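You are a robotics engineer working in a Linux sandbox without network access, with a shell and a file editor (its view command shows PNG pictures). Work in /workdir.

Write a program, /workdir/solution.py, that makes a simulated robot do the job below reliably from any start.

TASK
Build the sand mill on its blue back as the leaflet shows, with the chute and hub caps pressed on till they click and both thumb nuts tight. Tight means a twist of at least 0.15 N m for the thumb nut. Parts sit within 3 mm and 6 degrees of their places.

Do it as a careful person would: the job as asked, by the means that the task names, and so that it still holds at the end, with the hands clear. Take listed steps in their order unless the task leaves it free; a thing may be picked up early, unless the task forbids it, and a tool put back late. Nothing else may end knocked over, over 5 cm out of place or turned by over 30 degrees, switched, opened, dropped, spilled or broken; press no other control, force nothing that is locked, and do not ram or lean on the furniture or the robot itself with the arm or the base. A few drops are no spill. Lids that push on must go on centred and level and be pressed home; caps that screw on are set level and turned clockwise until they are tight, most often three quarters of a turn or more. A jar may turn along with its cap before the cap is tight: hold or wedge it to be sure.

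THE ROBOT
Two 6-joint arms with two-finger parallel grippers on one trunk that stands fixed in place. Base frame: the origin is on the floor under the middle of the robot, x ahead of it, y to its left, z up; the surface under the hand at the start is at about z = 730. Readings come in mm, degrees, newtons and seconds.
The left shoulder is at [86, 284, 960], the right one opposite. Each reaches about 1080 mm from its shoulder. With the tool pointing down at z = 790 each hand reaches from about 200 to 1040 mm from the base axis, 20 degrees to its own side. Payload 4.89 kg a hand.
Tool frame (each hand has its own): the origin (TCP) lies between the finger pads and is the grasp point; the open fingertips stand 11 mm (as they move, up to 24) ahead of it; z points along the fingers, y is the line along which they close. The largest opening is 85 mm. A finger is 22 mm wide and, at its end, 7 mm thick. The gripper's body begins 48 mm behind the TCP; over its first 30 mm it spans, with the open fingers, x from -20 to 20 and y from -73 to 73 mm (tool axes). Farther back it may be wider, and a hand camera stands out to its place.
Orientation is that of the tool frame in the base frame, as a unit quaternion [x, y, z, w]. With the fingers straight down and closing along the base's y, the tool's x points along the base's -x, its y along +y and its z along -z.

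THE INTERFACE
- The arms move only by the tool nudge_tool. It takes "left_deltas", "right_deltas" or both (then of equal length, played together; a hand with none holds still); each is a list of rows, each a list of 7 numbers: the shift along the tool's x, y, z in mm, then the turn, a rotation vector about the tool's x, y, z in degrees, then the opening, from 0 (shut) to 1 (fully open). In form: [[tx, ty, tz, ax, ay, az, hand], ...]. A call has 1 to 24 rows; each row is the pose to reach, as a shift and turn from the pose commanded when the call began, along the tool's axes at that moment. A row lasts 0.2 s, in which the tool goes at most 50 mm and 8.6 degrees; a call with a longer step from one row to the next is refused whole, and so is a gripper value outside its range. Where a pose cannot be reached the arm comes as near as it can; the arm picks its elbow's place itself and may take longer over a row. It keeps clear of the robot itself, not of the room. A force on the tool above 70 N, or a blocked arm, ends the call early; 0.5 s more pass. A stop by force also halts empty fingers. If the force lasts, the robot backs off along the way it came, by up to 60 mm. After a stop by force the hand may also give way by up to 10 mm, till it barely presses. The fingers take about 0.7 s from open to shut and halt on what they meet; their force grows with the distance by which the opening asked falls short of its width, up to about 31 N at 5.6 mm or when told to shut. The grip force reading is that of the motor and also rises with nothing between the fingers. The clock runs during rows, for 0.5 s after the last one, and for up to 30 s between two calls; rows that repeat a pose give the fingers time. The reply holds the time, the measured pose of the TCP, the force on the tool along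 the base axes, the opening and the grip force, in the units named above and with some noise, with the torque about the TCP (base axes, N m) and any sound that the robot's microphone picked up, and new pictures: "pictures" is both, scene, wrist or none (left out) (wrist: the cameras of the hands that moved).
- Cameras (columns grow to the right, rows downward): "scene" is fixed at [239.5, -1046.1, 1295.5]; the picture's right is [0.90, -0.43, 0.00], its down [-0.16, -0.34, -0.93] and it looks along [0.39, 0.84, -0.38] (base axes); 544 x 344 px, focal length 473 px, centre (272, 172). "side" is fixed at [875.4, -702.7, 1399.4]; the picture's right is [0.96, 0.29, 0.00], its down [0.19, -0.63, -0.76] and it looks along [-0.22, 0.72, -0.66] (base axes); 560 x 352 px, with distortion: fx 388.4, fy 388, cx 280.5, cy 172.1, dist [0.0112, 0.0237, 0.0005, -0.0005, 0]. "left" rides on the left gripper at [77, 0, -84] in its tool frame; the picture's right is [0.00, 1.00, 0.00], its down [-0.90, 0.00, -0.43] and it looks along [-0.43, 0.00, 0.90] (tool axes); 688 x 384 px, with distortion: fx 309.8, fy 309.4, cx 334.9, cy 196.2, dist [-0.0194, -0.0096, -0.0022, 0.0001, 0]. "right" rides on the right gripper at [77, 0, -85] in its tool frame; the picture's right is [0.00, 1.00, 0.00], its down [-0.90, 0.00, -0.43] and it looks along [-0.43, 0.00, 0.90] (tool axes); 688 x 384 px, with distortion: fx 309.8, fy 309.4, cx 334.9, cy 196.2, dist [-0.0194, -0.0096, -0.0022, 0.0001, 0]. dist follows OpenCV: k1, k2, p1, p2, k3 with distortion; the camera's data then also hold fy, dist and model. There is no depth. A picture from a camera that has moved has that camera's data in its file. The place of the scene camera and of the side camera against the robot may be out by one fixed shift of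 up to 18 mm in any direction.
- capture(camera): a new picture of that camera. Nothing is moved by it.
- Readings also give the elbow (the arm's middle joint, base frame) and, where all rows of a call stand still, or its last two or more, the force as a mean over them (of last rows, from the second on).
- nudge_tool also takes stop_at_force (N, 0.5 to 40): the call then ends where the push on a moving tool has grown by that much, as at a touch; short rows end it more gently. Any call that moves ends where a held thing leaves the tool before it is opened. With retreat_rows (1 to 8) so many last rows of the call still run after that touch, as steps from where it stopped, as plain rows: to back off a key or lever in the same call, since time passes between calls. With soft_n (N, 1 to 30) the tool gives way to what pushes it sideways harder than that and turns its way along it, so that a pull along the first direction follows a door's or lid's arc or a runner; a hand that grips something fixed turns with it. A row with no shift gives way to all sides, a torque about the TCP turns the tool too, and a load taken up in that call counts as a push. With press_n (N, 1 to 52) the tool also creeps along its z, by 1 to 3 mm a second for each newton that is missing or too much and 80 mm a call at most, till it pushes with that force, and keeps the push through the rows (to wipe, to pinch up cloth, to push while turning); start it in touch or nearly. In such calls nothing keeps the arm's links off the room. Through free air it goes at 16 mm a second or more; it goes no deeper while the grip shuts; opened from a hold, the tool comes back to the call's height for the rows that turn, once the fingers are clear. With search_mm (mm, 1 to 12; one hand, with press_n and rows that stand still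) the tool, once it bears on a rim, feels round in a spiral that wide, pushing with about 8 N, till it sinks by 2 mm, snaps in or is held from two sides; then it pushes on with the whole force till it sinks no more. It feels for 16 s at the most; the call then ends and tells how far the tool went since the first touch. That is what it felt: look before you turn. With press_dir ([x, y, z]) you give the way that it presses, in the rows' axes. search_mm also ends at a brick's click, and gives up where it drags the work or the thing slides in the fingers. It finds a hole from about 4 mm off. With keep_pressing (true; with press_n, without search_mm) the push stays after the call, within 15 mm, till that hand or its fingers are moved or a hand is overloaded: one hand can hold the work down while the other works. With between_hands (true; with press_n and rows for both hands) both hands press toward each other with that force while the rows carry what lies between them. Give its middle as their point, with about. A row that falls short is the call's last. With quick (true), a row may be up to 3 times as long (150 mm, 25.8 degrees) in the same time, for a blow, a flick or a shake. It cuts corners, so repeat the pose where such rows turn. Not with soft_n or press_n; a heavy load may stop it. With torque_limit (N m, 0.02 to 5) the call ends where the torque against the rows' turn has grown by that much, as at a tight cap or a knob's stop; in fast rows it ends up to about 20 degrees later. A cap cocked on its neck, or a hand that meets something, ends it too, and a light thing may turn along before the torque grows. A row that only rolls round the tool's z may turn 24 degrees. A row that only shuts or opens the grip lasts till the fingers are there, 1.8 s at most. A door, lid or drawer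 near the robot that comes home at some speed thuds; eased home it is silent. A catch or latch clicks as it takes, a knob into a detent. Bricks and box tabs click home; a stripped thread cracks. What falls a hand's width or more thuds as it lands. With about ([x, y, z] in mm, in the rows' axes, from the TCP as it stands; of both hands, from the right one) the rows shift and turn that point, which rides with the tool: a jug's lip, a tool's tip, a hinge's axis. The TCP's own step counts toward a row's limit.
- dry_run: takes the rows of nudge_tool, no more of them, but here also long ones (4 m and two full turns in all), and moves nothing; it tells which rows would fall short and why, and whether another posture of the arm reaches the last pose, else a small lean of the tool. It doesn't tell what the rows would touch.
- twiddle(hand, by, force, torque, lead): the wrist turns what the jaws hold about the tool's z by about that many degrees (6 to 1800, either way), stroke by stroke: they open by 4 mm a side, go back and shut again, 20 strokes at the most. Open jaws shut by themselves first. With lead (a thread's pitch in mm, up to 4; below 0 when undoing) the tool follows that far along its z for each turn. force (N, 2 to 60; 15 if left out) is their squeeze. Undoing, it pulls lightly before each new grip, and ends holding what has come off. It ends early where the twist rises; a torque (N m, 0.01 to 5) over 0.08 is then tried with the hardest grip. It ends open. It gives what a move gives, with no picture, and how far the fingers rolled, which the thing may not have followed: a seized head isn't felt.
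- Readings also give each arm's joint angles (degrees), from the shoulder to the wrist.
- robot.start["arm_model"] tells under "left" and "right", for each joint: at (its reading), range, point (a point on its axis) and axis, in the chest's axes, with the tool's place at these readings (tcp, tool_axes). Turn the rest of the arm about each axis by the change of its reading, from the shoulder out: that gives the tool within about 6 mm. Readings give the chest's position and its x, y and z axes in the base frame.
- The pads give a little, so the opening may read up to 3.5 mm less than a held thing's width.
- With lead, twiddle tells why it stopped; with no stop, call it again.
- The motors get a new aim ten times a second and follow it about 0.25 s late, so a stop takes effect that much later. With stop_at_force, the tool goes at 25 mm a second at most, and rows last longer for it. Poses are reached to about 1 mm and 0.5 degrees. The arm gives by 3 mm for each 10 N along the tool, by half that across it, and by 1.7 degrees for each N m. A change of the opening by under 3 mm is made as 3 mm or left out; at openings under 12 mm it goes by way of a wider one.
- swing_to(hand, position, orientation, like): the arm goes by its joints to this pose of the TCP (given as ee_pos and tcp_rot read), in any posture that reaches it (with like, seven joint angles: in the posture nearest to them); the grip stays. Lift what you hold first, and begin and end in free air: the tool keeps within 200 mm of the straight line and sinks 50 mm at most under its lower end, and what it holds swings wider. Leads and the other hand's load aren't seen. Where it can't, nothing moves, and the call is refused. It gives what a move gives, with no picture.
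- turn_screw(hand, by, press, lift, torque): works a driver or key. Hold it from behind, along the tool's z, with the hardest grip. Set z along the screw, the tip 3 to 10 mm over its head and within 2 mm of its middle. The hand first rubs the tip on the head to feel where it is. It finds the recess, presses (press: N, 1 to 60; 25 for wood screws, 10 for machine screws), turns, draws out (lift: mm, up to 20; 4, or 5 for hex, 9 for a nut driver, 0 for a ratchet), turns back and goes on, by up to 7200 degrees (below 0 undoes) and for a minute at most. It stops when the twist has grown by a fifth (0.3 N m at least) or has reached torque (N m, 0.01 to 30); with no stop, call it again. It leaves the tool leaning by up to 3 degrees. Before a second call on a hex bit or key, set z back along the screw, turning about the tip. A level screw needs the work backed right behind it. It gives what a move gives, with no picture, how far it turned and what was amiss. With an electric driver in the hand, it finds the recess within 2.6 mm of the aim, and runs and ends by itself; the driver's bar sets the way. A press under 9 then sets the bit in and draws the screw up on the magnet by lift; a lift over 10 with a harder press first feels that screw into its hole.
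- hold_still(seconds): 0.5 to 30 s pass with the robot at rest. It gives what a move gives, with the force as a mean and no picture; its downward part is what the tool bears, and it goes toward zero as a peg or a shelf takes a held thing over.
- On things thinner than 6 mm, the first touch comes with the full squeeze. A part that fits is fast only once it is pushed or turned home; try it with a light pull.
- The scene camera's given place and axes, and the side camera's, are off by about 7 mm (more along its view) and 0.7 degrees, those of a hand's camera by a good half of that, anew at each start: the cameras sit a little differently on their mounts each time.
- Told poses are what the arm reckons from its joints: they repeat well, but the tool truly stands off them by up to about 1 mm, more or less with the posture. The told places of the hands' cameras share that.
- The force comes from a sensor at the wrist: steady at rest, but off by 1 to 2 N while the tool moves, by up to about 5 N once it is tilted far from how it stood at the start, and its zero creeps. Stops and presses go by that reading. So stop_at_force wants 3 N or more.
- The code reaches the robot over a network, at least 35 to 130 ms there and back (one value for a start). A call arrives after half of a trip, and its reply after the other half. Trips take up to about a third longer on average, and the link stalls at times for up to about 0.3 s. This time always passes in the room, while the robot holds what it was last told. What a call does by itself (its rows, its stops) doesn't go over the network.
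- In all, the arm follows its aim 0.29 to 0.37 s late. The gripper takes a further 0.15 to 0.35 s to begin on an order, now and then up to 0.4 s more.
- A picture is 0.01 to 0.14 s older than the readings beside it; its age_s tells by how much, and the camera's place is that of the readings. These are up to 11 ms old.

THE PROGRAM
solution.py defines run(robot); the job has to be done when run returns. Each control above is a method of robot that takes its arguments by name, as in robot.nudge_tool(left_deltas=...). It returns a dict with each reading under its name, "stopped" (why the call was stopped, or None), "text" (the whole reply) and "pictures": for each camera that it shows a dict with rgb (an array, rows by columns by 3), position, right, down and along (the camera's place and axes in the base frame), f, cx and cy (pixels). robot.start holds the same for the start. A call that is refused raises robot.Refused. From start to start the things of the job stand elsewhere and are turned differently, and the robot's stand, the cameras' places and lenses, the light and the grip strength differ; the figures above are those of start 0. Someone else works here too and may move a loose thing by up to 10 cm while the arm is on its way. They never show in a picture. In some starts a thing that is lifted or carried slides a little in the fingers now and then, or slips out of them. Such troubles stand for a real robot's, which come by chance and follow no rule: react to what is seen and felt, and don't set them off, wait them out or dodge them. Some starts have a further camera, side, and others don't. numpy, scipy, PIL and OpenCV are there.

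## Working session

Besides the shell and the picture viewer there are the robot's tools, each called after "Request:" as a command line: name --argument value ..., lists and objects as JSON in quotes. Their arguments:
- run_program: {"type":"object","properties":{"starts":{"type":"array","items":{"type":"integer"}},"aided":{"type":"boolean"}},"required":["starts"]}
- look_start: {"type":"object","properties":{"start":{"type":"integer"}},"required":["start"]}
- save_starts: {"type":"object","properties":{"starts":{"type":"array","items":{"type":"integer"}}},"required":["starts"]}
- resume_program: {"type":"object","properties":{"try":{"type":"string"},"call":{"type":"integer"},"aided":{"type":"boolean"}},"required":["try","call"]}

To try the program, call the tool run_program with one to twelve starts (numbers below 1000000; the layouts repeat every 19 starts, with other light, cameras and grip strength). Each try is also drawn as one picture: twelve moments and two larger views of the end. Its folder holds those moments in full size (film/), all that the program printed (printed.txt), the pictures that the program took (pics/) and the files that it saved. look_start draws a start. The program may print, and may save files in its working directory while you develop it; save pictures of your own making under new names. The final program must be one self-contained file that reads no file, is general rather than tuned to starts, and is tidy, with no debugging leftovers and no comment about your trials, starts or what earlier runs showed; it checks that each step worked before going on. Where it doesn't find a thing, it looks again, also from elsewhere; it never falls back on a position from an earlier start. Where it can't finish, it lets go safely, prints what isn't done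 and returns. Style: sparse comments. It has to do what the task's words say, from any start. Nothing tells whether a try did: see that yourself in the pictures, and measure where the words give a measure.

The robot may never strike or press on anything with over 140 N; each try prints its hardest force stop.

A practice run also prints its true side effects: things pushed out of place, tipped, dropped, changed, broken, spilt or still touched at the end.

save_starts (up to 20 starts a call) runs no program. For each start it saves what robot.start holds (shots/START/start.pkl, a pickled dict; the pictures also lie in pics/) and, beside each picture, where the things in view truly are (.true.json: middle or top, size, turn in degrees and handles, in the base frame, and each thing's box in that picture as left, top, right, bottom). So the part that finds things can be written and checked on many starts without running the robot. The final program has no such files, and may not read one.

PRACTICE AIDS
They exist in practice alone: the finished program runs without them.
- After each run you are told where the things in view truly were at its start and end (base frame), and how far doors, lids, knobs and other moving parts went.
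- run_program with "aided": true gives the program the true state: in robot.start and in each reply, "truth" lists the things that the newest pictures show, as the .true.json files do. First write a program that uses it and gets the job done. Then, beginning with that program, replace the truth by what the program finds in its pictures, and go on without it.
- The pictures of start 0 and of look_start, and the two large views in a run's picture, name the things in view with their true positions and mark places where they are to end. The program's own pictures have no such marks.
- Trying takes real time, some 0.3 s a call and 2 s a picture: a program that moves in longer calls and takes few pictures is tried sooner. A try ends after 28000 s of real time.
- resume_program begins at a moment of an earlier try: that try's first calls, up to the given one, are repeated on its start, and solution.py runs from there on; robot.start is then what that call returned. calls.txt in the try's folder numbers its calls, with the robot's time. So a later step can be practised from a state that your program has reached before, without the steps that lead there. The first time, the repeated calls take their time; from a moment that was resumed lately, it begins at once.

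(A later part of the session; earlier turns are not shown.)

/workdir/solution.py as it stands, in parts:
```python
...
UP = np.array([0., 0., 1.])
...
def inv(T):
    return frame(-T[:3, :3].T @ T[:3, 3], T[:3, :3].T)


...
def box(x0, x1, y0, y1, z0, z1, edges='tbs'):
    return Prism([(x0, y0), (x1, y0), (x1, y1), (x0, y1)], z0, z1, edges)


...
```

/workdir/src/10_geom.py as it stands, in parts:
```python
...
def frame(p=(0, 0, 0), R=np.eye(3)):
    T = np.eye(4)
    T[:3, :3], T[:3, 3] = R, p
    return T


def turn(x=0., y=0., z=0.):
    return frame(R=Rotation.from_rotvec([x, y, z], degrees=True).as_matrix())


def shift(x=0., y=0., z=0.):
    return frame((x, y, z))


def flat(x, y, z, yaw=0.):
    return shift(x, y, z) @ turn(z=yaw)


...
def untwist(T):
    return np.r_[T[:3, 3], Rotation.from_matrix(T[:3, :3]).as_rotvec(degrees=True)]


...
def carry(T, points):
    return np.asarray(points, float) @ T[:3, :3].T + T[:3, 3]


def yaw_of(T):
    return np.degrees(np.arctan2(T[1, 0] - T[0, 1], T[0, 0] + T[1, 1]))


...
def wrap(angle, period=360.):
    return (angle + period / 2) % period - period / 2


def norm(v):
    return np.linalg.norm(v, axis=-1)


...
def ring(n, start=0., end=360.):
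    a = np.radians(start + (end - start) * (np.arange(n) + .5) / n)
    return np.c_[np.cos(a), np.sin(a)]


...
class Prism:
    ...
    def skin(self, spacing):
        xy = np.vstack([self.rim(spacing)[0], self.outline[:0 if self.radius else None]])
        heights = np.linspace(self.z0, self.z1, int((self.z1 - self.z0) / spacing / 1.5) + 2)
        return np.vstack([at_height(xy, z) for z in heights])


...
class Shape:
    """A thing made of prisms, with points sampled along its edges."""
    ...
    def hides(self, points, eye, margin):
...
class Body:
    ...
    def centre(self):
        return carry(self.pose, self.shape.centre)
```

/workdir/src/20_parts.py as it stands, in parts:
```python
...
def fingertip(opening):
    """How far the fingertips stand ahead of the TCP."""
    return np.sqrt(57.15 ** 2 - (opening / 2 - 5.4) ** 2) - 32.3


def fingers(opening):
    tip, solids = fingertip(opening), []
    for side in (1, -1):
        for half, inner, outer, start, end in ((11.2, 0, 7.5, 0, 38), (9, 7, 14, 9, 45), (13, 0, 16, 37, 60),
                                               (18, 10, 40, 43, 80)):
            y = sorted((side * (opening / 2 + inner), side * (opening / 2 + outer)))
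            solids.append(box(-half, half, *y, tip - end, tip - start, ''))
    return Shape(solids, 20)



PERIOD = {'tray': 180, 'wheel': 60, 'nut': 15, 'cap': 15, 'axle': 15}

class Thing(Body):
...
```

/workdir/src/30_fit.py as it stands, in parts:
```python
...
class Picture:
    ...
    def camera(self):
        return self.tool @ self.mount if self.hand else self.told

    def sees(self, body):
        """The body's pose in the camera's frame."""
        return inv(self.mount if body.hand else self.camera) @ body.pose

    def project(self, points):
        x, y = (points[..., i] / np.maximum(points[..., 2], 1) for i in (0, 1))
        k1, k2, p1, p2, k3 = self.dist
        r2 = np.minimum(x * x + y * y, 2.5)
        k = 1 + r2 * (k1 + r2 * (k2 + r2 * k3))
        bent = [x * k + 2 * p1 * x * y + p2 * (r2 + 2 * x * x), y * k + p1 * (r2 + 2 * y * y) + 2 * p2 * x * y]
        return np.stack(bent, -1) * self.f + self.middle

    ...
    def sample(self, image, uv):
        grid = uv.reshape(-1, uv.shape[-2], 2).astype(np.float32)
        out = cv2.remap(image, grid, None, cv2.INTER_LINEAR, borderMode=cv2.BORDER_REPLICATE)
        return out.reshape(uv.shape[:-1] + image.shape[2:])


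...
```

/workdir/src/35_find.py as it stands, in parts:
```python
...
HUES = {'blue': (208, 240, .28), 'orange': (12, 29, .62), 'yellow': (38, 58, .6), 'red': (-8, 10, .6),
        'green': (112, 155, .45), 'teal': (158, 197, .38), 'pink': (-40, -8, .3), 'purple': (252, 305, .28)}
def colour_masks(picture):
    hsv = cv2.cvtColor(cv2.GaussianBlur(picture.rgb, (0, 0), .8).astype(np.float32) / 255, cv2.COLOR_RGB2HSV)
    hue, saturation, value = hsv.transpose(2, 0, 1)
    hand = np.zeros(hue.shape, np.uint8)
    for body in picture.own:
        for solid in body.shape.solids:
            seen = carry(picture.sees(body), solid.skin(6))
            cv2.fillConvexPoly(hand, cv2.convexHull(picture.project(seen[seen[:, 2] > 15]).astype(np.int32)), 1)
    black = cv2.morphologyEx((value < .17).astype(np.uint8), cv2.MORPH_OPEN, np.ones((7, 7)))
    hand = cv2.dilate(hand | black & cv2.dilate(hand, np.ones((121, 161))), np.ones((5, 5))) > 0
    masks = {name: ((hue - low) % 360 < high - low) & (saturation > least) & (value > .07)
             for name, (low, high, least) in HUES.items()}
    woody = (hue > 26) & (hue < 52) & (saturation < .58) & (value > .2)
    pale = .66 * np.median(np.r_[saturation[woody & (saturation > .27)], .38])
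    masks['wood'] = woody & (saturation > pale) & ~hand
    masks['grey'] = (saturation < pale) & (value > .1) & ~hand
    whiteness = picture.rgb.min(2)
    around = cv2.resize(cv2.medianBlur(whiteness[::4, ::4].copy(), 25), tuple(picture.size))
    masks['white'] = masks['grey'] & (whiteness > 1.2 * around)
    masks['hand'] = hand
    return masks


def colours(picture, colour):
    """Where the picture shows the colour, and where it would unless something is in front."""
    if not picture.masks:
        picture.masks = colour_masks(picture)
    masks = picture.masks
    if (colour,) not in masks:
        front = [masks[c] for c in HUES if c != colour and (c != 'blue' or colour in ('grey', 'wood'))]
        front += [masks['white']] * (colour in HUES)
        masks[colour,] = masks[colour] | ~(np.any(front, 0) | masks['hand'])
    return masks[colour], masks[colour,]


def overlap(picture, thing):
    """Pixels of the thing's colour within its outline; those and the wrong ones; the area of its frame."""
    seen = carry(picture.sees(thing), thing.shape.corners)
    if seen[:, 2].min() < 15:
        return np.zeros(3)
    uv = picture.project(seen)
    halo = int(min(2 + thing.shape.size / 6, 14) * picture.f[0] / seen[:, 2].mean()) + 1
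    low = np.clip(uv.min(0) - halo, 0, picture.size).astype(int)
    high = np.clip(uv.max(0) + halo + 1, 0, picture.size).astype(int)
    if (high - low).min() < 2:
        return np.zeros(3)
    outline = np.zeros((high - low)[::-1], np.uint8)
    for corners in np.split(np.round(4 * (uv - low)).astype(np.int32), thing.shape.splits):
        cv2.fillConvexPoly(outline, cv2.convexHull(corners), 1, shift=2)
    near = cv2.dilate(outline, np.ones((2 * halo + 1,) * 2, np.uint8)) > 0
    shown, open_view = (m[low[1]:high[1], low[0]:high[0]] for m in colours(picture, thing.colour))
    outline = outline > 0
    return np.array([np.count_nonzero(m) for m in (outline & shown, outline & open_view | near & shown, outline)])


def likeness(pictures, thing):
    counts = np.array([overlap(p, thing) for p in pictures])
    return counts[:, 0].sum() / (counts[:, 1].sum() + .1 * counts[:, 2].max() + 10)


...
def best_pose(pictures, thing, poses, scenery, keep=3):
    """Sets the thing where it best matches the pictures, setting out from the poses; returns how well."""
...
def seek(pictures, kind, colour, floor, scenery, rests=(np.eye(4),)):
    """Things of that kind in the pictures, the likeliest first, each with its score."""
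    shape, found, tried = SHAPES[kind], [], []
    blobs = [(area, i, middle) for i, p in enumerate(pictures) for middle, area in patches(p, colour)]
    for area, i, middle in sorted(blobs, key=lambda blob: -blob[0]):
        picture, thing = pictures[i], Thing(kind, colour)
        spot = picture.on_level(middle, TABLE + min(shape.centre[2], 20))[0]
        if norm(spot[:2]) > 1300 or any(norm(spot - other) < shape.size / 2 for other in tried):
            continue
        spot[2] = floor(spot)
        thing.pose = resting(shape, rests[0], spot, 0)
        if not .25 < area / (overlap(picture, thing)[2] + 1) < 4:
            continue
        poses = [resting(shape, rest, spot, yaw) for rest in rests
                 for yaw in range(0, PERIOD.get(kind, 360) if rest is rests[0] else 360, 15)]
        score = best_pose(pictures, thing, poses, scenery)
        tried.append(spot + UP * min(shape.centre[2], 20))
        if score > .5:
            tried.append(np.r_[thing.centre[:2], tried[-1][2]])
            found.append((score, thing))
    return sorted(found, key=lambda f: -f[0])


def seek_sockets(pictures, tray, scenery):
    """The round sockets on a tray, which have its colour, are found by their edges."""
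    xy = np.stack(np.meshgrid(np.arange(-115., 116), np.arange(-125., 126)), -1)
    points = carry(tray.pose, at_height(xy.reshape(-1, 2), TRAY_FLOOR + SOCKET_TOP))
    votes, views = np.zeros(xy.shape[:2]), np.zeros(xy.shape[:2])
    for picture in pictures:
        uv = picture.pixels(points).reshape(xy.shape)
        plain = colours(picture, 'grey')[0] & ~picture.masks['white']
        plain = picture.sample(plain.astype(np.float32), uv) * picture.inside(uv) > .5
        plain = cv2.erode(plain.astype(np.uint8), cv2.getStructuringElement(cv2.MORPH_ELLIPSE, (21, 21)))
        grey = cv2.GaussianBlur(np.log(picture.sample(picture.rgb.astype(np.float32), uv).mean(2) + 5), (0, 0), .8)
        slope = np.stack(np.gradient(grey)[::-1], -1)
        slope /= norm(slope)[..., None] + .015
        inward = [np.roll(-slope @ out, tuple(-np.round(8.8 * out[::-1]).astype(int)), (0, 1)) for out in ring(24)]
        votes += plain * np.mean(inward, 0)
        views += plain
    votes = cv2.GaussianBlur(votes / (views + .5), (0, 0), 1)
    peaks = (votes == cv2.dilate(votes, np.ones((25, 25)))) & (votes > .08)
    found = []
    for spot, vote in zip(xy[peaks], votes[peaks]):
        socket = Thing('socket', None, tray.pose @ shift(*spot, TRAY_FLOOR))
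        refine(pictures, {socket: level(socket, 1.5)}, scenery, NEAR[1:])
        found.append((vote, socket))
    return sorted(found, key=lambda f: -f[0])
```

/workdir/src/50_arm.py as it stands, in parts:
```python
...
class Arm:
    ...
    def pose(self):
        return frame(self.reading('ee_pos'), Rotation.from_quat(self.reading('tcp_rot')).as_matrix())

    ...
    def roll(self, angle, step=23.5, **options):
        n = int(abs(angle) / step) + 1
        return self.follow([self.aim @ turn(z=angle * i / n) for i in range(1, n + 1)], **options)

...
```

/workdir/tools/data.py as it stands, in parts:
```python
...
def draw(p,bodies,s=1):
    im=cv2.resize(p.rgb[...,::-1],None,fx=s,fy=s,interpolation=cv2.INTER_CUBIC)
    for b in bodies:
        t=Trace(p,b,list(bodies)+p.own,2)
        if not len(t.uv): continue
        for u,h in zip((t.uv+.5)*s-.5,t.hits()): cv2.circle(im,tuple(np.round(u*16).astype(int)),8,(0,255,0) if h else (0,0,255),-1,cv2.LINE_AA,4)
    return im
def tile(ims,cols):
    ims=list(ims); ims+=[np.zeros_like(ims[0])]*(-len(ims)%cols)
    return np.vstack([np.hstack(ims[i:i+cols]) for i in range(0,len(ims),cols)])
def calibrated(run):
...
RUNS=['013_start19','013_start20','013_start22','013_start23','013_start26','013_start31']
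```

View /workdir/v/a.png

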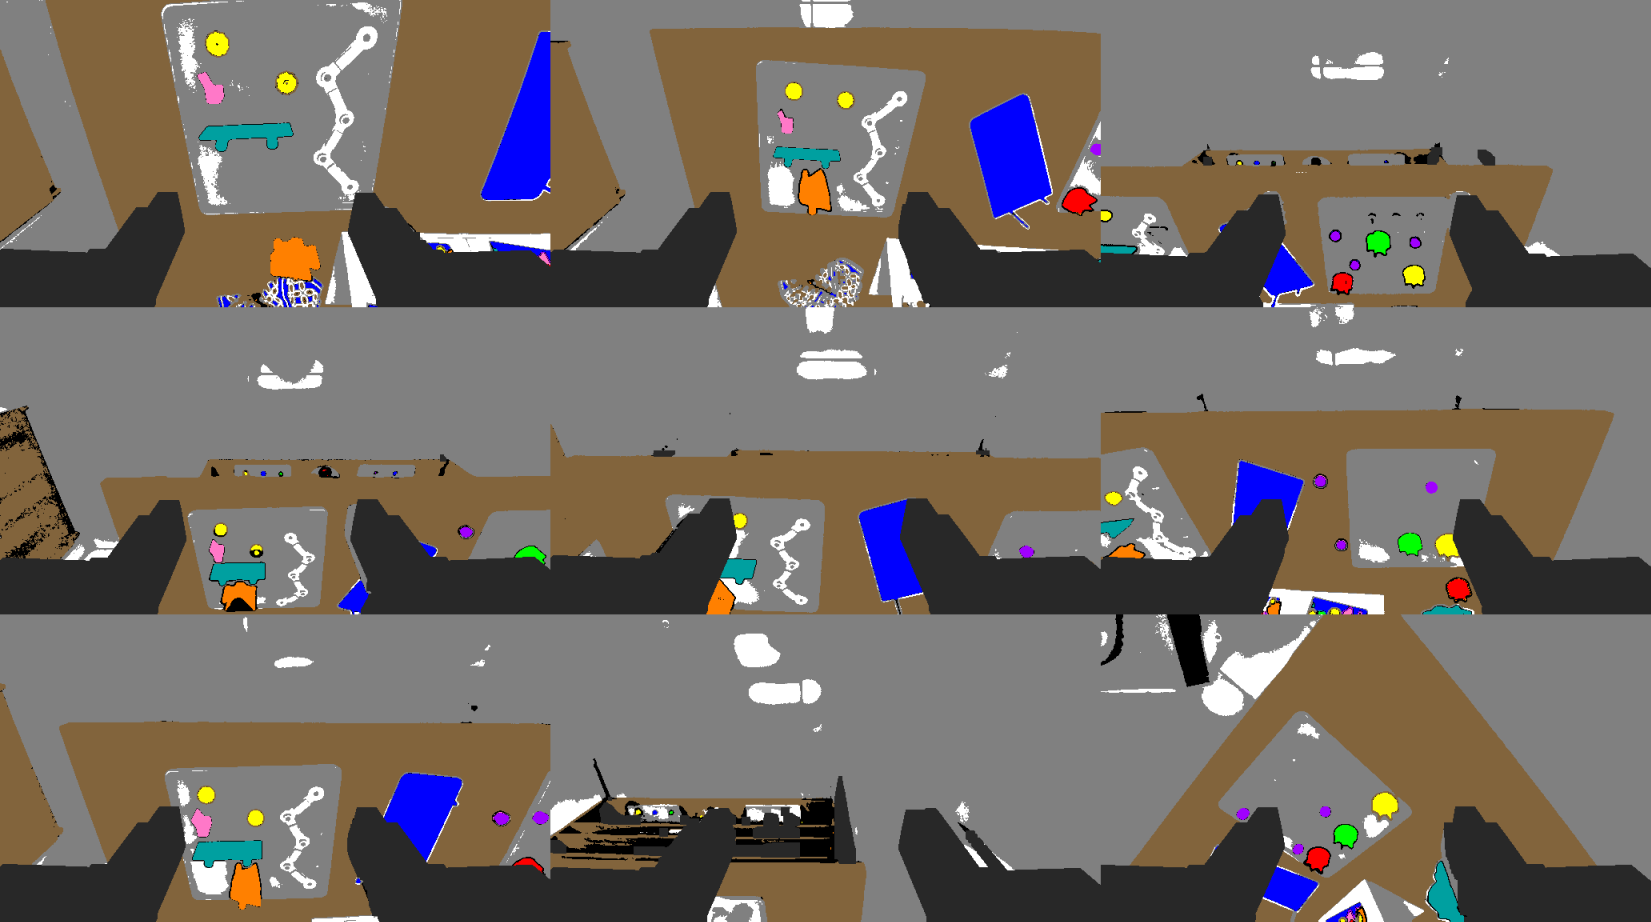

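```bash
cd /workdir && python3 - <<'E'
s=open('src/35_find.py').read()
a=s.index("    hand = np.zeros(hue.shape, np.uint8)"); b=s.index("def colours(")
s=s[:a]+'''    hand = np.zeros(hue.shape, np.uint8)
    for body in picture.own:
        for solid in body.shape.solids[:6]:
            seen = carry(picture.sees(body), solid.skin(6))
            cv2.fillConvexPoly(hand, cv2.convexHull(picture.project(seen[seen[:, 2] > 15]).astype(np.int32)), 1)
    black = cv2.morphologyEx(((value < .22) & (saturation < .45)).astype(np.uint8), cv2.MORPH_OPEN, np.ones((7, 7)))
    hand = cv2.dilate(hand | black & cv2.dilate(hand, np.ones((81, 301))), np.ones((5, 5))) > 0
    masks = {name: ((hue - low) % 360 < high - low) & (saturation > least) & (value > .07)
             for name, (low, high, least) in HUES.items()}
    woody = (hue > 26) & (hue < 52) & (saturation < .58) & ~hand
    sure = woody & (saturation > .27)
    pale = .66 * np.median(np.r_[saturation[sure], .38])
    masks['wood'] = woody & (saturation > pale) & (value > .55 * np.percentile(np.r_[value[sure], .4], 80))
    masks['grey'] = (saturation < pale) & (value > .1) & ~hand
    whiteness, ground = value * (1 - saturation), (masks['wood'] | masks['grey']).astype(np.float32)
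    around = cv2.blur(whiteness * ground, (121, 121)) / (cv2.blur(ground, (121, 121)) + 1e-3)
    masks['white'] = masks['grey'] & (whiteness > 1.2 * around)
    masks['hand'] = hand
    return masks


'''+s[b:]
open('src/35_find.py','w').write(s)
p=open('src/20_parts.py').read()
a=p.index("def fingers("); b=p.index("PERIOD =")
p=p[:a]+'''def fingers(opening):
    tip, solids = fingertip(opening), []
    for half, inner, outer, start, end in ((11.2, 0, 7.5, 0, 38), (9, 7, 14, 9, 45), (13, 0, 16, 37, 60),
                                           (18, 10, 40, 43, 80)):
        for side in (1, -1):
            y = sorted((side * (opening / 2 + inner), side * (opening / 2 + outer)))
            solids.append(box(-half, half, *y, tip - end, tip - start, ''))
    return Shape(solids, 20)


'''+p[b:]
open('src/20_parts.py','w').write(p)
E
cat > /tmp/f.py <<'E'
exec(open('/workdir/tools/data.py').read())
import time
LEAN=turn(y=26.8)
ims=[]
for run in RUNS[int(sys.argv[1])::2]:
    ps,B,back=calibrated(run); t0=time.time()
    ps=[p for p in ps if p.camera[2,3]>950]
    trays=seek(ps,'tray','grey',lambda p:730,[])
    print(run,len(ps),'trays',[(round(s,2),untwist(t.pose)[[0,1,5]].round(1)) for s,t in trays],round(time.time()-t0,1))
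    T=[t for s,t in trays[:2]]
    def floor(p):
        return 734 if any((abs(carry(inv(t.pose),p)[:2])<(127,137)).all() for t in T) else 730
    S=[back]+T
    for kind,colour,n in (('back','blue',1),('wheel','red',1),('wheel','yellow',1),('wheel','green',1),('hopper','orange',1),('foot','teal',1),('chute','pink',1),('bar','white',1),('nut','yellow',2),('cap','purple',3)):
        t0=time.time()
        f=seek(ps,kind,colour,floor if kind!='bar' else lambda p:742,S); out=[]
        for i,(s,t) in enumerate(f):
            tb=min([b for b in B if b.kind==kind and (kind!='wheel' or b.label==colour)],key=lambda b:norm(b.pose[:2,3]-t.pose[:2,3]))
            e=untwist(inv(tb.pose)@t.pose)
            out.append(f"{'' if i<n else 'X'}{s:.2f}/{likeness(ps,t):.2f}({norm(e[:2]):.1f},{wrap(e[5],PERIOD.get(kind,360)) if kind not in('nut','cap') else 0:.0f})")
        if kind!='back': S+=[t for s,t in f[:n]]
        print('   ',kind,colour,*out,'MISSING' if len(f)<n else '',round(time.time()-t0,1))
    for t in T:
        t0=time.time(); f=seek_sockets(ps,t,S)
        print('    sockets',[(round(v,2),round(min([norm(b.pose[:2,3]-k.pose[:2,3]) for b in B if b.kind=='axle']),1)) for v,k in f],round(time.time()-t0,1))
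        S+=[k for v,k in f[:3]]
    ims+=[draw(p,S) for p in (ps[1],ps[-2])]
cv2.imwrite(f'/workdir/v/a{sys.argv[1]}.png',tile(ims,2))
E
python3 /tmp/f.py 0 > /tmp/o0 & python3 /tmp/f.py 1 > /tmp/o1; wait; cat /tmp/o0 /tmp/o1 | sed 's/np.float64//g;s/array//g'
```

```text
013_start19 8 trays [((1.24), ([770.5, 314.1,  90.1])), ((1.15), ([ 752.2, -282.9,   92.6])), ((1.14), ([ 751.4, -283.2,   92.2])), ((1.1), ([1095.2,  103.2,   87.7])), ((1.02), ([ 435.7,  -58.4, -179.8])), ((1.02), ([435.7, -57.8,   0.2])), ((1.01), ([1088.5,  -56.5,   87.5])), ((0.91), ([868.5, 776.4,  91.9])), ((0.86), ([693.9, 316.5,  88.5])), ((0.86), ([1016. , -687. ,   88.9])), ((0.85), ([1016.4, -687.2,   89.8])), ((0.84), ([1030. , -671.5,   97.3])), ((0.82), ([633.1, 313.4,  90.5]))] 7.0
    back blue 1.41/0.94(0.3,0)  0.6
    wheel red 1.16/0.83(1.7,0)  0.3
    wheel yellow 1.22/0.85(1.7,-0) X1.22/0.85(1.7,-1)  0.5
    wheel green 1.21/0.83(1.6,0)  0.3
    hopper orange 1.28/0.89(2.3,-0) X1.28/0.89(2.3,-0)  0.6
    foot teal 1.24/0.79(1.0,1) X1.24/0.79(1.0,1) X0.95/0.73(796.8,-175)  0.9
    chute pink 1.33/0.86(0.9,1)  0.4
    bar white 0.88/0.52(1.4,1) X0.65/0.50(501.1,-141) X0.57/0.48(285.1,161) X0.57/0.43(415.7,-104) X0.56/0.40(338.7,-55) X0.55/0.40(278.1,-114) X0.53/0.43(542.3,34)  5.3
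    nut yellow 1.19/0.80(0.6,0) 1.16/0.77(1.1,0) X0.79/0.61(671.7,0) X0.77/0.46(507.7,0) X0.76/0.45(508.0,0) X0.76/0.62(673.0,0) X0.72/0.56(696.0,0)  0.7
    cap purple 1.34/0.84(0.8,0) 1.30/0.82(1.7,0) 1.29/0.80(1.2,0) X1.29/0.80(1.2,0)  0.5
    sockets [((0.26), (0.7)), ((0.26), (0.8)), ((0.26), (24.1)), ((0.24), (0.3)), ((0.22), (24.7)), ((0.21), (91.1)), ((0.21), (29.2)), ((0.19), (29.4)), ((0.17), (207.8)), ((0.17), (21.5)), ((0.17), (20.2)), ((0.16), (207.3)), ((0.15), (57.5)), ((0.15), (116.6)), ((0.15), (21.8)), ((0.15), (147.5)), ((0.15), (167.3)), ((0.14), (52.6)), ((0.14), (213.9)), ((0.14), (72.4)), ((0.14), (148.1)), ((0.13), (128.4)), ((0.13), (109.9)), ((0.13), (212.3)), ((0.13), (115.5)), ((0.13), (58.2)), ((0.12), (82.6)), ((0.12), (189.2)), ((0.12), (45.0)), ((0.12), (71.4)), ((0.12), (140.6)), ((0.12), (97.7)), ((0.11), (21.8)), ((0.11), (123.5)), ((0.11), (220.0)), ((0.1), (79.5)), ((0.1), (50.6)), ((0.09), (136.5)), ((0.09), (159.6)), ((0.09), (20.8)), ((0.09), (153.9)), ((0.09), (179.5)), ((0.09), (167.5)), ((0.08), (73.0))] 2.2
    sockets [((0.33), (497.5)), ((0.32), (681.1)), ((0.28), (475.5)), ((0.23), (641.3)), ((0.23), (646.5)), ((0.22), (493.2)), ((0.22), (523.8)), ((0.22), (596.5)), ((0.19), (536.5)), ((0.19), (549.0)), ((0.19), (678.4)), ((0.18), (566.0)), ((0.18), (503.2)), ((0.18), (698.7)), ((0.18), (462.7)), ((0.18), (552.1)), ((0.17), (554.1)), ((0.17), (624.0)), ((0.16), (519.6)), ((0.16), (491.7)), ((0.16), (536.1)), ((0.15), (524.5)), ((0.15), (591.4)), ((0.15), (686.7)), ((0.14), (509.9)), ((0.14), (462.8)), ((0.14), (656.4)), ((0.14), (698.3)), ((0.13), (613.2)), ((0.13), (621.1)), ((0.13), (566.9)), ((0.12), (634.2)), ((0.11), (667.1)), ((0.11), (585.0)), ((0.11), (588.6)), ((0.11), (682.9)), ((0.1), (622.1)), ((0.09), (548.5)),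 ((0.09), (598.3)), ((0.09), (575.4)), ((0.09), (563.3))] 1.8
013_start22 6 trays [((1.18), ([388.9, 698.1, -44.7])), ((1.18), ([820.9, 288.5, 141.3])), ((1.12), ([819.3, 285.7, 140.9])), ((1.03), ([774.5, 814. ,  52.4])), ((1.01), ([895.9, 720.5,  52.4])), ((0.95), ([ 200.2, 1158.1,  135.4])), ((0.95), ([ 163.4, 1120.9,  135.5])), ((0.94), ([343.7, 648.5, -44.4])), ((0.87), ([1266.3,  160. ,  136.3])), ((0.79), ([1236.7,   54.6,    0.3]))] 4.0
    back blue 1.41/0.93(1.7,0)  0.6
    wheel red 1.15/0.78(0.5,-0)  0.2
    wheel yellow 1.19/0.79(1.1,1)  0.3
    wheel green 1.19/0.83(0.6,0)  0.2
    hopper orange 1.26/0.81(1.1,1)  0.2
    foot teal 1.31/0.84(0.3,0) X0.95/0.66(776.6,15) X0.80/0.65(752.6,31)  0.6
    chute pink 1.28/0.83(0.4,1)  0.2
    bar white 0.99/0.63(0.6,0) X0.57/0.44(477.1,-25)  1.9
    nut yellow 1.15/0.76(0.5,0) 1.13/0.82(1.1,0) X0.89/0.54(524.3,0)  0.2
    cap purple 1.29/0.81(0.2,0) 1.29/0.80(0.2,0) 1.26/0.79(0.1,0) X1.25/0.79(0.1,0) X1.21/0.82(0.9,0) X1.20/0.82(0.9,0)  0.3
    sockets [((0.23), (22.3)), ((0.22), (78.3)), ((0.22), (1.0)), ((0.2), (21.2)), ((0.2), (174.8)), ((0.19), (23.1)), ((0.18), (31.1)), ((0.18), (212.5)), ((0.18), (0.8)), ((0.18), (212.1)), ((0.18), (0.8)), ((0.16), (134.3)), ((0.16), (25.2)), ((0.16), (106.2)), ((0.16), (166.8)), ((0.16), (212.1)), ((0.16), (227.3)), ((0.15), (149.4)), ((0.15), (26.1)), ((0.14), (139.3)), ((0.14), (22.0)), ((0.14), (21.5)), ((0.14), (20.6)), ((0.14), (18.9)), ((0.13), (88.8)), ((0.13), (58.8)), ((0.13), (144.6)), ((0.13), (22.3)), ((0.12), (30.2)), ((0.12), (105.0)), ((0.12), (192.9)), ((0.12), (95.7)), ((0.11), (149.7)), ((0.11), (69.1)), ((0.1), (153.5)), ((0.09), (212.2)), ((0.09), (33.6))] 1.1
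    sockets [((0.3), (500.6)), ((0.27), (493.3)), ((0.26), (682.4)), ((0.25), (487.6)), ((0.25), (684.4)), ((0.24), (630.3)), ((0.23), (647.8)), ((0.23), (600.0)), ((0.22), (647.0)), ((0.22), (554.3)), ((0.2), (574.8)), ((0.2), (680.7)), ((0.19), (698.4)), ((0.18), (597.8)), ((0.18), (527.9)), ((0.18), (471.0)), ((0.17), (696.3)), ((0.17), (632.3)), ((0.17), (628.1)), ((0.17), (582.0)), ((0.17), (486.4)), ((0.17), (552.4)), ((0.17), (528.0)), ((0.16), (489.5)), ((0.16), (511.0)), ((0.16), (542.1)), ((0.16), (645.0)), ((0.15), (622.3)), ((0.14), (506.4)), ((0.14), (533.8)), ((0.13), (566.8)), ((0.13), (535.7)), ((0.13), (558.3)), ((0.12), (663.8)), ((0.12), (663.3)), ((0.11), (590.6)), ((0.1), (550.4)), ((0.1), (550.8)), ((0.1), (584.2)), ((0.09), (544.0))] 0.9
013_start26 7 trays [((1.19), ([ 860.6, -176.5,   88. ])), ((1.17), ([867.8, 415.8,  90. ])), ((1.02), ([525.1,  10.3,  -0. ])), ((1.02), ([1254.6,   86.1, -172.9])), ((0.97), ([1240.5,  230.1,    7.9])), ((0.94), ([ 517.3,  214.8, -176.8])), ((0.85), ([1078.7,  892.3, -179. ])), ((0.83), ([1128.8, -591.9,    2.5])), ((0.83), ([1130., -589.,   89.]))] 3.1
    back blue 1.29/0.93(0.4,0)  0.5
    wheel red 1.13/0.81(3.5,-1)  0.2
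    wheel yellow 1.18/0.85(1.1,-0)  0.3
    wheel green 1.13/0.80(2.5,-1)  0.2
    hopper orange 1.26/0.87(1.2,-1) X0.67/0.49(636.5,95)  0.4
    foot teal 1.25/0.79(0.3,0) X1.01/0.68(744.1,-147) X0.62/0.62(803.9,-180)  0.6
    chute pink 1.30/0.86(0.4,0)  0.2
    bar white 0.89/0.58(3.0,0) X0.72/0.54(490.4,-127) X0.57/0.41(319.4,-97)  1.9
    nut yellow 1.14/0.78(0.5,0) 1.09/0.77(1.7,0) X0.81/0.53(418.6,0) X0.78/0.52(416.3,0) X0.76/0.56(492.1,0)  0.3
    cap purple 1.08/0.72(1.9,0) 1.08/0.72(1.9,0) 1.08/0.73(1.9,0) X1.07/0.72(1.9,0) X1.07/0.72(2.8,0) X1.07/0.72(2.8,0) X1.06/0.72(2.8,0) X1.01/0.68(1.7,0) X1.00/0.68(1.7,0)  0.5
    sockets [((0.31), (492.8)), ((0.28), (498.5)), ((0.28), (674.8)), ((0.24), (640.7)), ((0.23), (485.2)), ((0.21), (526.5)), ((0.21), (632.4)), ((0.21), (641.6)), ((0.2), (631.9)), ((0.18), (664.7)), ((0.18), (489.7)), ((0.18), (450.3)), ((0.18), (690.0)), ((0.17), (609.7)), ((0.17), (553.3)), ((0.17), (595.4)), ((0.15), (550.4)), ((0.15), (609.2)), ((0.15), (522.7)), ((0.15), (595.3)), ((0.15), (547.1)), ((0.14), (603.7)), ((0.14), (612.5)), ((0.13), (611.9)), ((0.12), (457.8)), ((0.11), (630.5)), ((0.11), (567.3)), ((0.11), (537.4)), ((0.11), (649.3)), ((0.11), (668.9)), ((0.1), (543.1)), ((0.1), (463.7)), ((0.08), (578.5))] 1.2
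    sockets [((0.23), (1.3)), ((0.21), (1.7)), ((0.21), (116.3)), ((0.19), (30.1)), ((0.19), (21.3)), ((0.18), (18.9)), ((0.18), (20.6)), ((0.17), (20.2)), ((0.16), (20.0)), ((0.16), (23.9)), ((0.16), (98.9)), ((0.16), (73.6)), ((0.16), (226.0)), ((0.15), (89.1)), ((0.15), (119.0)), ((0.15), (1.3)), ((0.15), (99.0)), ((0.14), (105.7)), ((0.14), (19.8)), ((0.14), (209.3)), ((0.14), (211.4)), ((0.13), (31.3)), ((0.13), (22.5)), ((0.13), (211.3)), ((0.13), (161.7)), ((0.13), (122.5)), ((0.13), (134.6)), ((0.13), (63.2)), ((0.12), (172.4)), ((0.12), (99.6)), ((0.12), (209.7)), ((0.12), (30.1)), ((0.12), (212.0)), ((0.11), (210.1)), ((0.11), (170.9)), ((0.11), (95.9)), ((0.11), (212.7)), ((0.11), (163.2)), ((0.1), (75.2)), ((0.09), (175.0)), ((0.09), (79.4)), ((0.09), (141.6)), ((0.08), (170.4)), ((0.08), (52.9)), ((0.08), (176.9)), ((0.08), (82.4)), ((0.08), (56.9))] 1.9
013_start20 8 trays [((1.23), ([771.1, 368.4,  89.8])), ((1.12), ([ 782.5, -215.7,  107.5])), ((1.06), ([757.4, 378.5,   0.1])), ((1.05), ([1152.1,  156. , -179.1])), ((1.02), ([434.1,  15.5,   0.1])), ((0.98), ([1166.1,    3.5,   91.4])), ((0.97), ([435.5, -41.1, 178.6])), ((0.95), ([435.2, 526.6,   0. ])), ((0.88), ([882.6, 826.5,  89.8])), ((0.87), ([1011.6, -643.3,    1.8])), ((0.86), ([1016.8, -636.3,   89.8]))] 6.2
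    back blue 1.43/0.94(0.7,0) X1.43/0.94(0.8,0)  1.6
    wheel red 1.18/0.80(0.3,0)  0.2
    wheel yellow 1.30/0.87(1.5,0) X0.67/0.40(382.6,6)  0.4
    wheel green 1.25/0.82(1.4,-0)  0.3
    hopper orange 1.28/0.86(0.7,0)  0.3
    foot teal 1.25/0.78(0.8,0) X0.88/0.66(766.8,-8)  0.6
    chute pink 1.30/0.83(0.8,0)  0.2
    bar white 0.92/0.55(0.9,0) X0.68/0.51(456.8,-58) X0.66/0.53(503.3,-140) X0.57/0.44(558.3,28) X0.53/0.40(331.0,31)  3.3
    nut yellow 1.20/0.79(0.9,0) 1.17/0.78(0.3,0) X0.80/0.57(665.9,0) X0.75/0.42(493.7,0) X0.72/0.49(523.0,0) X0.58/0.58(681.1,0)  0.5
    cap purple 1.29/0.79(0.6,0) 1.28/0.78(0.9,0) 1.27/0.79(0.8,0) X1.27/0.79(0.8,0)  0.3
    sockets [((0.25), (21.7)), ((0.25), (214.3)), ((0.23), (214.0)), ((0.22), (0.5)), ((0.22), (0.6)), ((0.21), (213.9)), ((0.21), (20.2)), ((0.21), (26.2)), ((0.2), (213.9)), ((0.19), (229.0)), ((0.19), (212.3)), ((0.18), (0.8)), ((0.18), (105.3)), ((0.17), (214.5)), ((0.16), (148.1)), ((0.16), (67.7)), ((0.16), (153.3)), ((0.16), (154.7)), ((0.16), (125.3)), ((0.15), (57.3)), ((0.15), (178.0)), ((0.15), (110.3)), ((0.14), (139.9)), ((0.14), (80.2)), ((0.14), (23.1)), ((0.14), (69.3)), ((0.13), (185.3)), ((0.13), (43.2)), ((0.13), (200.3)), ((0.13), (215.4)), ((0.13), (217.0)), ((0.12), (21.8)), ((0.12), (111.9)), ((0.12), (93.0)), ((0.11), (80.3)), ((0.11), (148.3)), ((0.11), (129.9)), ((0.11), (132.7)), ((0.11), (30.9)), ((0.1), (27.8)), ((0.1), (49.3)), ((0.1), (29.4)), ((0.09), (182.4)), ((0.09), (125.1)), ((0.09), (21.0))] 2.5
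    sockets [((0.29), (476.0)), ((0.28), (469.0)), ((0.27), (667.2)), ((0.23), (515.7)), ((0.23), (536.1)), ((0.22), (478.8)), ((0.21), (594.3)), ((0.21), (546.6)), ((0.2), (638.3)), ((0.19), (523.6)), ((0.19), (473.0)), ((0.19), (519.2)), ((0.18), (470.4)), ((0.18), (627.6)), ((0.18), (543.2)), ((0.18), (525.0)), ((0.17), (585.8)), ((0.17), (614.8)), ((0.16), (570.8)), ((0.15), (519.2)), ((0.15), (648.9)), ((0.15), (555.3)), ((0.15), (525.6)), ((0.15), (478.0)), ((0.15), (624.0)), ((0.15), (584.3)), ((0.14), (621.9)), ((0.14), (643.8)), ((0.14), (685.0)), ((0.14), (635.4)), ((0.13), (539.4)), ((0.13), (663.0)), ((0.12), (667.0)), ((0.11), (499.9)), ((0.11), (562.0)), ((0.11), (633.0)), ((0.1), (455.2)), ((0.1), (635.1)), ((0.08), (595.3)), ((0.08), (567.5))] 1.8
013_start23 8 trays [((1.24), ([820.5, 367.6,  90.1])), ((1.18), ([ 802.8, -228.4,   91. ])), ((1.06), ([1201.1,  149.2,   93.4])), ((0.99), ([1198.8,    0.5,    3.3])), ((0.87), ([724.9, 367.4,  89.1])), ((0.87), ([ 668.5, -231.1,   91.1])), ((0.85), ([980.6, 827.4,  90.1])), ((0.8), ([1075.1,  817.5,   84.7])), ((0.74), ([1044.3, -632.2,   91.5]))] 5.3
    back blue 1.43/0.95(0.6,0)  0.7
    wheel red 1.08/0.69(1.8,-0) X1.08/0.69(1.8,-0)  0.5
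    wheel yellow 1.27/0.81(0.9,0)  0.2
    wheel green 1.25/0.86(1.4,-0)  0.2
    hopper orange 1.27/0.83(1.0,-0) X0.98/0.74(29.1,-126)  0.6
    foot teal 1.26/0.80(0.8,-0) X0.89/0.67(800.6,15) X0.88/0.64(739.6,-156)  0.7
    chute pink 1.30/0.85(1.2,-0) X0.65/0.44(601.4,159)  0.4
    bar white 1.03/0.62(1.2,-0) X0.73/0.53(475.9,-133) X0.65/0.46(434.1,-33) X0.63/0.49(379.6,23) X0.60/0.41(395.4,106) X0.52/0.40(522.5,40)  3.1
    nut yellow 1.15/0.78(0.8,0) 1.06/0.69(0.5,0) X1.06/0.69(0.5,0) X0.91/0.52(680.0,0) X0.68/0.45(601.2,0) X0.68/0.48(516.7,0)  0.3
    cap purple 1.26/0.77(0.7,0) 1.24/0.85(0.5,0) 1.24/0.84(0.5,0) X1.02/0.52(1.2,0)  0.2
    sockets [((0.24), (0.2)), ((0.22), (50.3)), ((0.21), (25.1)), ((0.21), (21.7)), ((0.21), (76.0)), ((0.2), (26.5)), ((0.19), (22.3)), ((0.18), (21.2)), ((0.16), (215.1)), ((0.16), (213.5)), ((0.16), (170.4)), ((0.16), (229.2)), ((0.15), (227.6)), ((0.15), (215.3)), ((0.15), (213.6)), ((0.14), (0.4)), ((0.14), (214.8)), ((0.14), (213.1)), ((0.14), (219.5)), ((0.13), (20.3)), ((0.13), (54.0)), ((0.12), (101.1)), ((0.12), (121.3)), ((0.12), (105.1)), ((0.11), (166.6)), ((0.11), (135.2)), ((0.1), (122.6)), ((0.1), (145.0)), ((0.1), (142.6)), ((0.09), (104.9)), ((0.09), (112.5)), ((0.09), (57.5)), ((0.09), (84.5)), ((0.08), (81.5)), ((0.08), (54.3)), ((0.08), (171.0))] 1.1
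    sockets [((0.32), (496.4)), ((0.32), (484.5)), ((0.27), (459.1)), ((0.26), (481.9)), ((0.24), (677.7)), ((0.22), (648.0)), ((0.22), (530.6)), ((0.22), (541.2)), ((0.22), (624.7)), ((0.21), (593.5)), ((0.2), (675.6)), ((0.2), (522.7)), ((0.19), (639.2)), ((0.19), (638.4)), ((0.19), (552.7)), ((0.18), (530.0)), ((0.18), (613.2)), ((0.18), (506.8)), ((0.17), (691.2)), ((0.17), (555.9)), ((0.17), (578.5)), ((0.16), (496.3)), ((0.16), (536.1)), ((0.16), (582.5)), ((0.15), (615.4)), ((0.15), (613.9)), ((0.15), (518.4)), ((0.15), (634.1)), ((0.15), (582.6)), ((0.14), (589.8)), ((0.13), (676.9)), ((0.12), (560.5)), ((0.11), (682.5)), ((0.1), (537.6)), ((0.09), (490.6))] 1.5
013_start31 6 trays [((1.17), ([867.2, 366.3,  90.4])), ((1.16), ([ 857.1, -212.6,   92.2])), ((1.01), ([1249.6,   30.1,    5.9])), ((0.98), ([1234. ,  182.2, -174.9])), ((0.9), ([ 522.1, -124.8,  177.6])), ((0.89), ([468.6, 359.7,   6. ])), ((0.88), ([1116.4, -638.5,   87.8])), ((0.84), ([994.7, 828.9,  90.9])), ((0.77), ([1127.9,  819.6,   84.6]))] 2.8
    back blue 1.22/0.92(0.8,-1)  0.5
    wheel red 1.15/0.80(2.0,-0)  0.2
    wheel yellow 1.26/0.84(1.8,1)  0.2
    wheel green 1.19/0.77(1.7,-0)  0.2
    hopper orange 1.30/0.83(0.6,0) X0.62/0.47(583.2,61)  0.3
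    foot teal 1.31/0.83(0.3,0) X0.98/0.66(779.9,14) X0.95/0.65(774.6,20)  0.6
    chute pink 1.31/0.84(0.5,0) X0.76/0.48(616.7,-28)  0.3
    bar white 1.04/0.62(0.5,0) X0.74/0.52(435.2,147) X0.66/0.47(409.4,89)  1.8
    nut yellow 1.14/0.76(0.3,0) 1.13/0.76(0.3,0) X1.13/0.75(0.3,0) X1.12/0.75(0.3,0) X1.01/0.54(665.7,0) X0.79/0.56(534.6,0)  0.3
    cap purple 1.27/0.78(1.3,0) 1.19/0.72(1.8,0) 1.19/0.72(1.8,0) X1.06/0.69(1.3,0)  0.2
    sockets [((0.26), (1.3)), ((0.23), (1.4)), ((0.22), (1.4)), ((0.21), (20.6)), ((0.21), (39.6)), ((0.19), (25.2)), ((0.19), (48.3)), ((0.18), (38.8)), ((0.18), (37.0)), ((0.16), (109.0)), ((0.16), (28.3)), ((0.15), (39.7)), ((0.15), (201.7)), ((0.15), (155.4)), ((0.15), (89.5)), ((0.14), (202.6)), ((0.13), (143.8)), ((0.13), (25.7)), ((0.13), (93.9)), ((0.13), (209.3)), ((0.13), (199.0)), ((0.12), (119.7)), ((0.12), (181.5)), ((0.12), (35.0)), ((0.12), (79.6)), ((0.11), (149.4)), ((0.11), (22.9)), ((0.11), (102.4)), ((0.11), (219.4)), ((0.11), (115.4)), ((0.11), (133.4)), ((0.11), (205.4)), ((0.1), (114.5)), ((0.1), (112.2)), ((0.1), (164.4)), ((0.1), (108.0)), ((0.09), (206.6)), ((0.09), (58.3)), ((0.08), (80.0))] 1.3
    sockets [((0.25), (663.4)), ((0.25), (628.4)), ((0.24), (526.5)), ((0.24), (511.2)), ((0.23), (482.5)), ((0.22), (563.1)), ((0.22), (466.4)), ((0.21), (517.8)), ((0.21), (632.8)), ((0.21), (625.5)), ((0.2), (468.5)), ((0.2), (669.6)), ((0.19), (517.7)), ((0.19), (542.5)), ((0.19), (493.9)), ((0.19), (611.3)), ((0.19), (515.8)), ((0.19), (456.5)), ((0.18), (577.9)), ((0.17), (483.3)), ((0.17), (533.0)), ((0.17), (442.2)), ((0.17), (663.7)), ((0.17), (470.4)), ((0.16), (495.4)), ((0.16), (663.0)), ((0.16), (567.2)), ((0.15), (603.5)), ((0.15), (584.7)), ((0.15), (608.4)), ((0.14), (597.7)), ((0.14), (661.8)), ((0.13), (677.8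)), ((0.13), (534.2)), ((0.13), (553.2)), ((0.12), (630.3)), ((0.1), (515.4)), ((0.08), (548.9))] 1.5
```

```bash
cd /workdir && python3 - <<'E'
s=open('src/35_find.py').read()
s=s.replace('''    """Pixels of the thing's colour within its outline; those and the wrong ones; the area of its frame."""''',
'''    """Pixel counts within the thing's outline (its colour, in view, all) and round it (its colour, in view)."""''')
s=s.replace("return np.zeros(3)","return np.zeros(5)")
s=s.replace('''    near = cv2.dilate(outline, np.ones((2 * halo + 1,) * 2, np.uint8)) > 0
''','''    near = cv2.dilate(outline, np.ones((2 * halo + 1,) * 2, np.uint8)) > outline
''')
s=s.replace('''    return np.array([np.count_nonzero(m) for m in (outline & shown, outline & open_view | near & shown, outline)])''',
'''    return np.array([np.count_nonzero(m) for m in (outline & shown, outline & open_view, outline,
                                                   near & shown, near & open_view)])''')
s=s.replace('''    return counts[:, 0].sum() / (counts[:, 1].sum() + .1 * counts[:, 2].max() + 10)''',
'''    hit, inside, _, spill, around = counts.sum(0)
    return hit / (inside + .1 * counts[:, 2].max() + 10) * (1 - spill / (around + 10))''')
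s=s.replace('''    return sorted(found, key=lambda f: -f[0])


def seek_sockets''','''    found.sort(key=lambda f: -f[0])
    return [(score, thing) for i, (score, thing) in enumerate(found)
            if all(norm(thing.centre - other.centre) > shape.size for _, other in found[:i])]


def seek_sockets''')
s=s.replace('''        if norm(spot[:2]) > 1300 or any(norm(spot - other) < shape.size / 2 for other in tried):
            continue''','''        if norm(spot[:2]) > 1300 or any(norm(spot[:2] - other[:2]) < 5 + shape.size / 2 for other in tried):
            continue
        if any(b.kind == 'leaflet' and b.shape.hides(carry(inv(b.pose), [spot]), inv(picture.sees(b))[:3, 3], 0)[0]
               for b in scenery):
            continue''')
s=s.replace('''        tried.append(spot + UP * min(shape.centre[2], 20))
        if score > .5:
            tried.append(np.r_[thing.centre[:2], tried[-1][2]])
''','''        tried.append(spot)
        if score > .5:
            tried.append(thing.centre)
''')
a=s.index("        grey = cv2.GaussianBlur(np.log"); b=s.index("    found = []\n    for spot, vote")
s=s[:a]+'''        grey = cv2.GaussianBlur(np.log(picture.sample(picture.rgb.astype(np.float32), uv).mean(2) + 5), (0, 0), .7)
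        slope = np.stack(np.gradient(grey - cv2.GaussianBlur(grey, (0, 0), 2.5))[::-1], -1)
        slope /= norm(slope)[..., None] + .015
        rounds = [np.roll(abs(slope @ out) - abs(slope @ [-out[1], out[0]]),
                          tuple(-np.round(8.8 * out[::-1]).astype(int)), (0, 1)) for out in ring(24)]
        weight = plain * (300 / norm(picture.camera[:3, 3] - points).reshape(plain.shape)) ** 4
        votes += weight * np.mean(rounds, 0)
        views += weight
    votes = cv2.GaussianBlur(votes / (views + .2), (0, 0), .8)
    peaks = (votes == cv2.dilate(votes, np.ones((25, 25)))) & (votes > .08)
'''+s[b:]
open('src/35_find.py','w').write(s)
E
cat > /tmp/f.py <<'E'
exec(open('/workdir/tools/data.py').read())
import time
LEAN=turn(y=26.8)
ims=[]
for run in RUNS[int(sys.argv[1])::2]:
    ps,B,back=calibrated(run); t0=time.time()
    ps=[p for p in ps if p.camera[2,3]>950]
    leaf=Thing('leaflet','grey'); h=np.degrees(np.arctan2(*back.pose[1::-1,3]))
    poses=[flat(*back.pose[:3,3],h+a)@shift(d,l)@LEAN for a in (-20,0,20) for d in range(130,350,30) for l in (-100,0,100)]
    sc=best_pose(ps,leaf,poses,[back])
    print(run,'leaflet',round(sc,2),leaf.centre.round(),round(yaw_of(leaf.pose)),round(time.time()-t0,1)); t0=time.time()
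    trays=seek(ps,'tray','grey',lambda p:730,[leaf])
    print('  trays',*[f'{s:.2f} {t.pose[0,3]:.1f},{t.pose[1,3]:.1f};' for s,t in trays[:4]],round(time.time()-t0,1))
    T=[t for s,t in trays[:2]]
    def floor(p):
        return 734 if any((abs(carry(inv(t.pose),p)[:2])<(127,137)).all() for t in T) else 730
    S=[back,leaf]+T; line=[]
    for kind,colour,n in (('back','blue',1),('wheel','red',1),('wheel','yellow',1),('wheel','green',1),('hopper','orange',1),('foot','teal',1),('chute','pink',1),('bar','white',1),('nut','yellow',2),('cap','purple',3)):
        f=seek(ps,kind,colour,floor if kind!='bar' else lambda p:742,S); out=[]
        for i,(s,t) in enumerate(f[:n+1]):
            tb=min([b for b in B if b.kind==kind and (kind!='wheel' or b.label==colour)],key=lambda b:norm(b.pose[:2,3]-t.pose[:2,3]))
            e=untwist(inv(tb.pose)@t.pose)
            out.append(f"{'' if i<n else 'X'}{s:.2f}({norm(e[:2]):.0f})")
        if kind!='back': S+=[t for s,t in f[:n]]
        line+=[kind,*out,'MISSING' if len(f)<n else '']
    print('  ',*line,round(time.time()-t0,1))
    for t in T:
        f=seek_sockets(ps,t,S)
        print('    sockets',*[f'{v:.2f}({min([norm(b.pose[:2,3]-k.pose[:2,3]) for b in B if b.kind=="axle"]):.0f})' for v,k in f[:5]])
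        S+=[k for v,k in f[:3]]
    ims+=[draw(p,S) for p in (ps[1],ps[-2])]
cv2.imwrite(f'/workdir/v/a{sys.argv[1]}.png',tile(ims,2))
E
python3 /tmp/f.py 0 > /tmp/o0 & python3 /tmp/f.py 1 > /tmp/o1; wait; cat /tmp/o0 /tmp/o1
```

```text
013_start19 leaflet 1.33 [1022.   26.  863.] -2 0.5
  trays 1.23 770.5,314.1; 1.11 751.3,-281.8; 0.81 437.7,-59.6; 0.75 980.5,-678.2; 3.7
   back 1.40(0)  wheel 1.16(2)  wheel 1.22(2)  wheel 1.21(2)  hopper 1.27(2)  foot 1.24(1) X1.03(796)  chute 1.33(1)  bar 0.93(1) X0.59(544)  nut 1.19(1) 1.16(1) X0.64(673)  cap 1.34(1) 1.30(2) 1.29(1)  8.5
    sockets 0.36(0) 0.36(1) 0.30(1) 0.11(115) 0.09(92)
    sockets 0.17(507) 0.17(495) 0.17(476) 0.15(488) 0.14(507)
013_start22 leaflet 1.29 [797. 723. 863.] 53 0.5
  trays 1.13 820.1,289.2; 0.81 358.0,662.6; 0.78 1245.7,125.5; 0.76 135.8,1100.7; 2.6
   back 1.40(2)  wheel 1.15(1)  wheel 1.18(1)  wheel 1.19(1)  hopper 1.26(1)  foot 1.31(0) X0.76(762)  chute 1.28(0)  bar 1.01(1) X0.52(609)  nut 1.15(0) 1.12(1)  cap 1.29(0) 1.25(0) 1.22(1)  5.9
    sockets 0.18(479) 0.17(507) 0.15(500) 0.14(472) 0.14(534)
    sockets 0.34(1) 0.31(1) 0.28(1) 0.12(89) 0.10(33)
013_start26 leaflet 1.3 [1187.  150.  863.] 6 0.5
  trays 1.17 860.6,-176.5; 1.15 867.8,415.8; 0.66 543.7,14.8; 0.64 1077.7,-580.4; 2.1
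   back 1.29(0)  wheel 1.13(4)  wheel 1.18(1)  wheel 1.12(3)  hopper 1.25(1)  foot 1.25(0) X0.94(742)  chute 1.30(0)  bar 0.91(3)  nut 1.14(1) 1.08(2)  cap 1.08(2) 1.06(3) 1.01(2)  5.8
    sockets 0.18(510) 0.16(500) 0.16(489) 0.15(465) 0.12(519)
    sockets 0.38(1) 0.35(2) 0.27(2) 0.11(19) 0.08(24)
013_start20 leaflet 1.26 [1094.   84.  863.] 1 0.5
  trays 1.19 771.0,365.1; 1.12 782.5,-215.7; 0.73 447.0,101.1; 0.72 989.9,-634.4; 3.3
   back 1.43(1)  wheel 1.18(0)  wheel 1.30(1)  wheel 1.25(1)  hopper 1.28(1)  foot 1.25(1) X0.92(771)  chute 1.30(1)  bar 0.95(1) X0.62(558)  nut 1.20(1) 1.17(0)  cap 1.29(1) 1.28(1) 1.27(1)  9.0
    sockets 0.37(1) 0.36(1) 0.29(1) 0.13(174) 0.11(20)
    sockets 0.18(492) 0.17(498) 0.15(485) 0.13(515) 0.12(535)
013_start23 leaflet 1.26 [1135.   70.  863.] 3 0.6
  trays 1.11 798.8,-225.9; 0.98 1209.2,-8.8; 0.91 808.0,375.5; 0.74 880.0,830.2; 3.6
   back 1.42(1)  wheel 1.04(2)  wheel 1.17(3)  wheel 1.18(7)  hopper 1.27(1)  foot 1.26(1) X0.92(755)  chute 1.30(1)  bar 1.03(1) X0.63(281)  nut 1.15(1) 1.06(1)  cap 1.26(1) 1.00(5) 0.92(1)  8.4
    sockets 0.19(469) 0.18(492) 0.17(505) 0.15(484) 0.14(518)
    sockets
013_start31 leaflet 1.27 [1182.   99.  863.] 6 0.4
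  trays 1.16 867.2,366.3; 1.14 857.1,-212.6; 0.71 1007.8,818.9; 0.70 1081.8,-643.0; 2.5
   back 1.21(1)  wheel 1.15(2)  wheel 1.26(2)  wheel 1.19(2)  hopper 1.30(1)  foot 1.31(0) X0.89(775)  chute 1.31(1)  bar 1.05(0) X0.64(269)  nut 1.13(0) 1.12(0)  cap 1.27(1) 1.19(2) 1.06(1)  6.2
    sockets 0.38(1) 0.37(1) 0.35(1) 0.16(192) 0.11(99)
    sockets 0.19(509) 0.18(468) 0.18(450) 0.17(482) 0.14(517)
```

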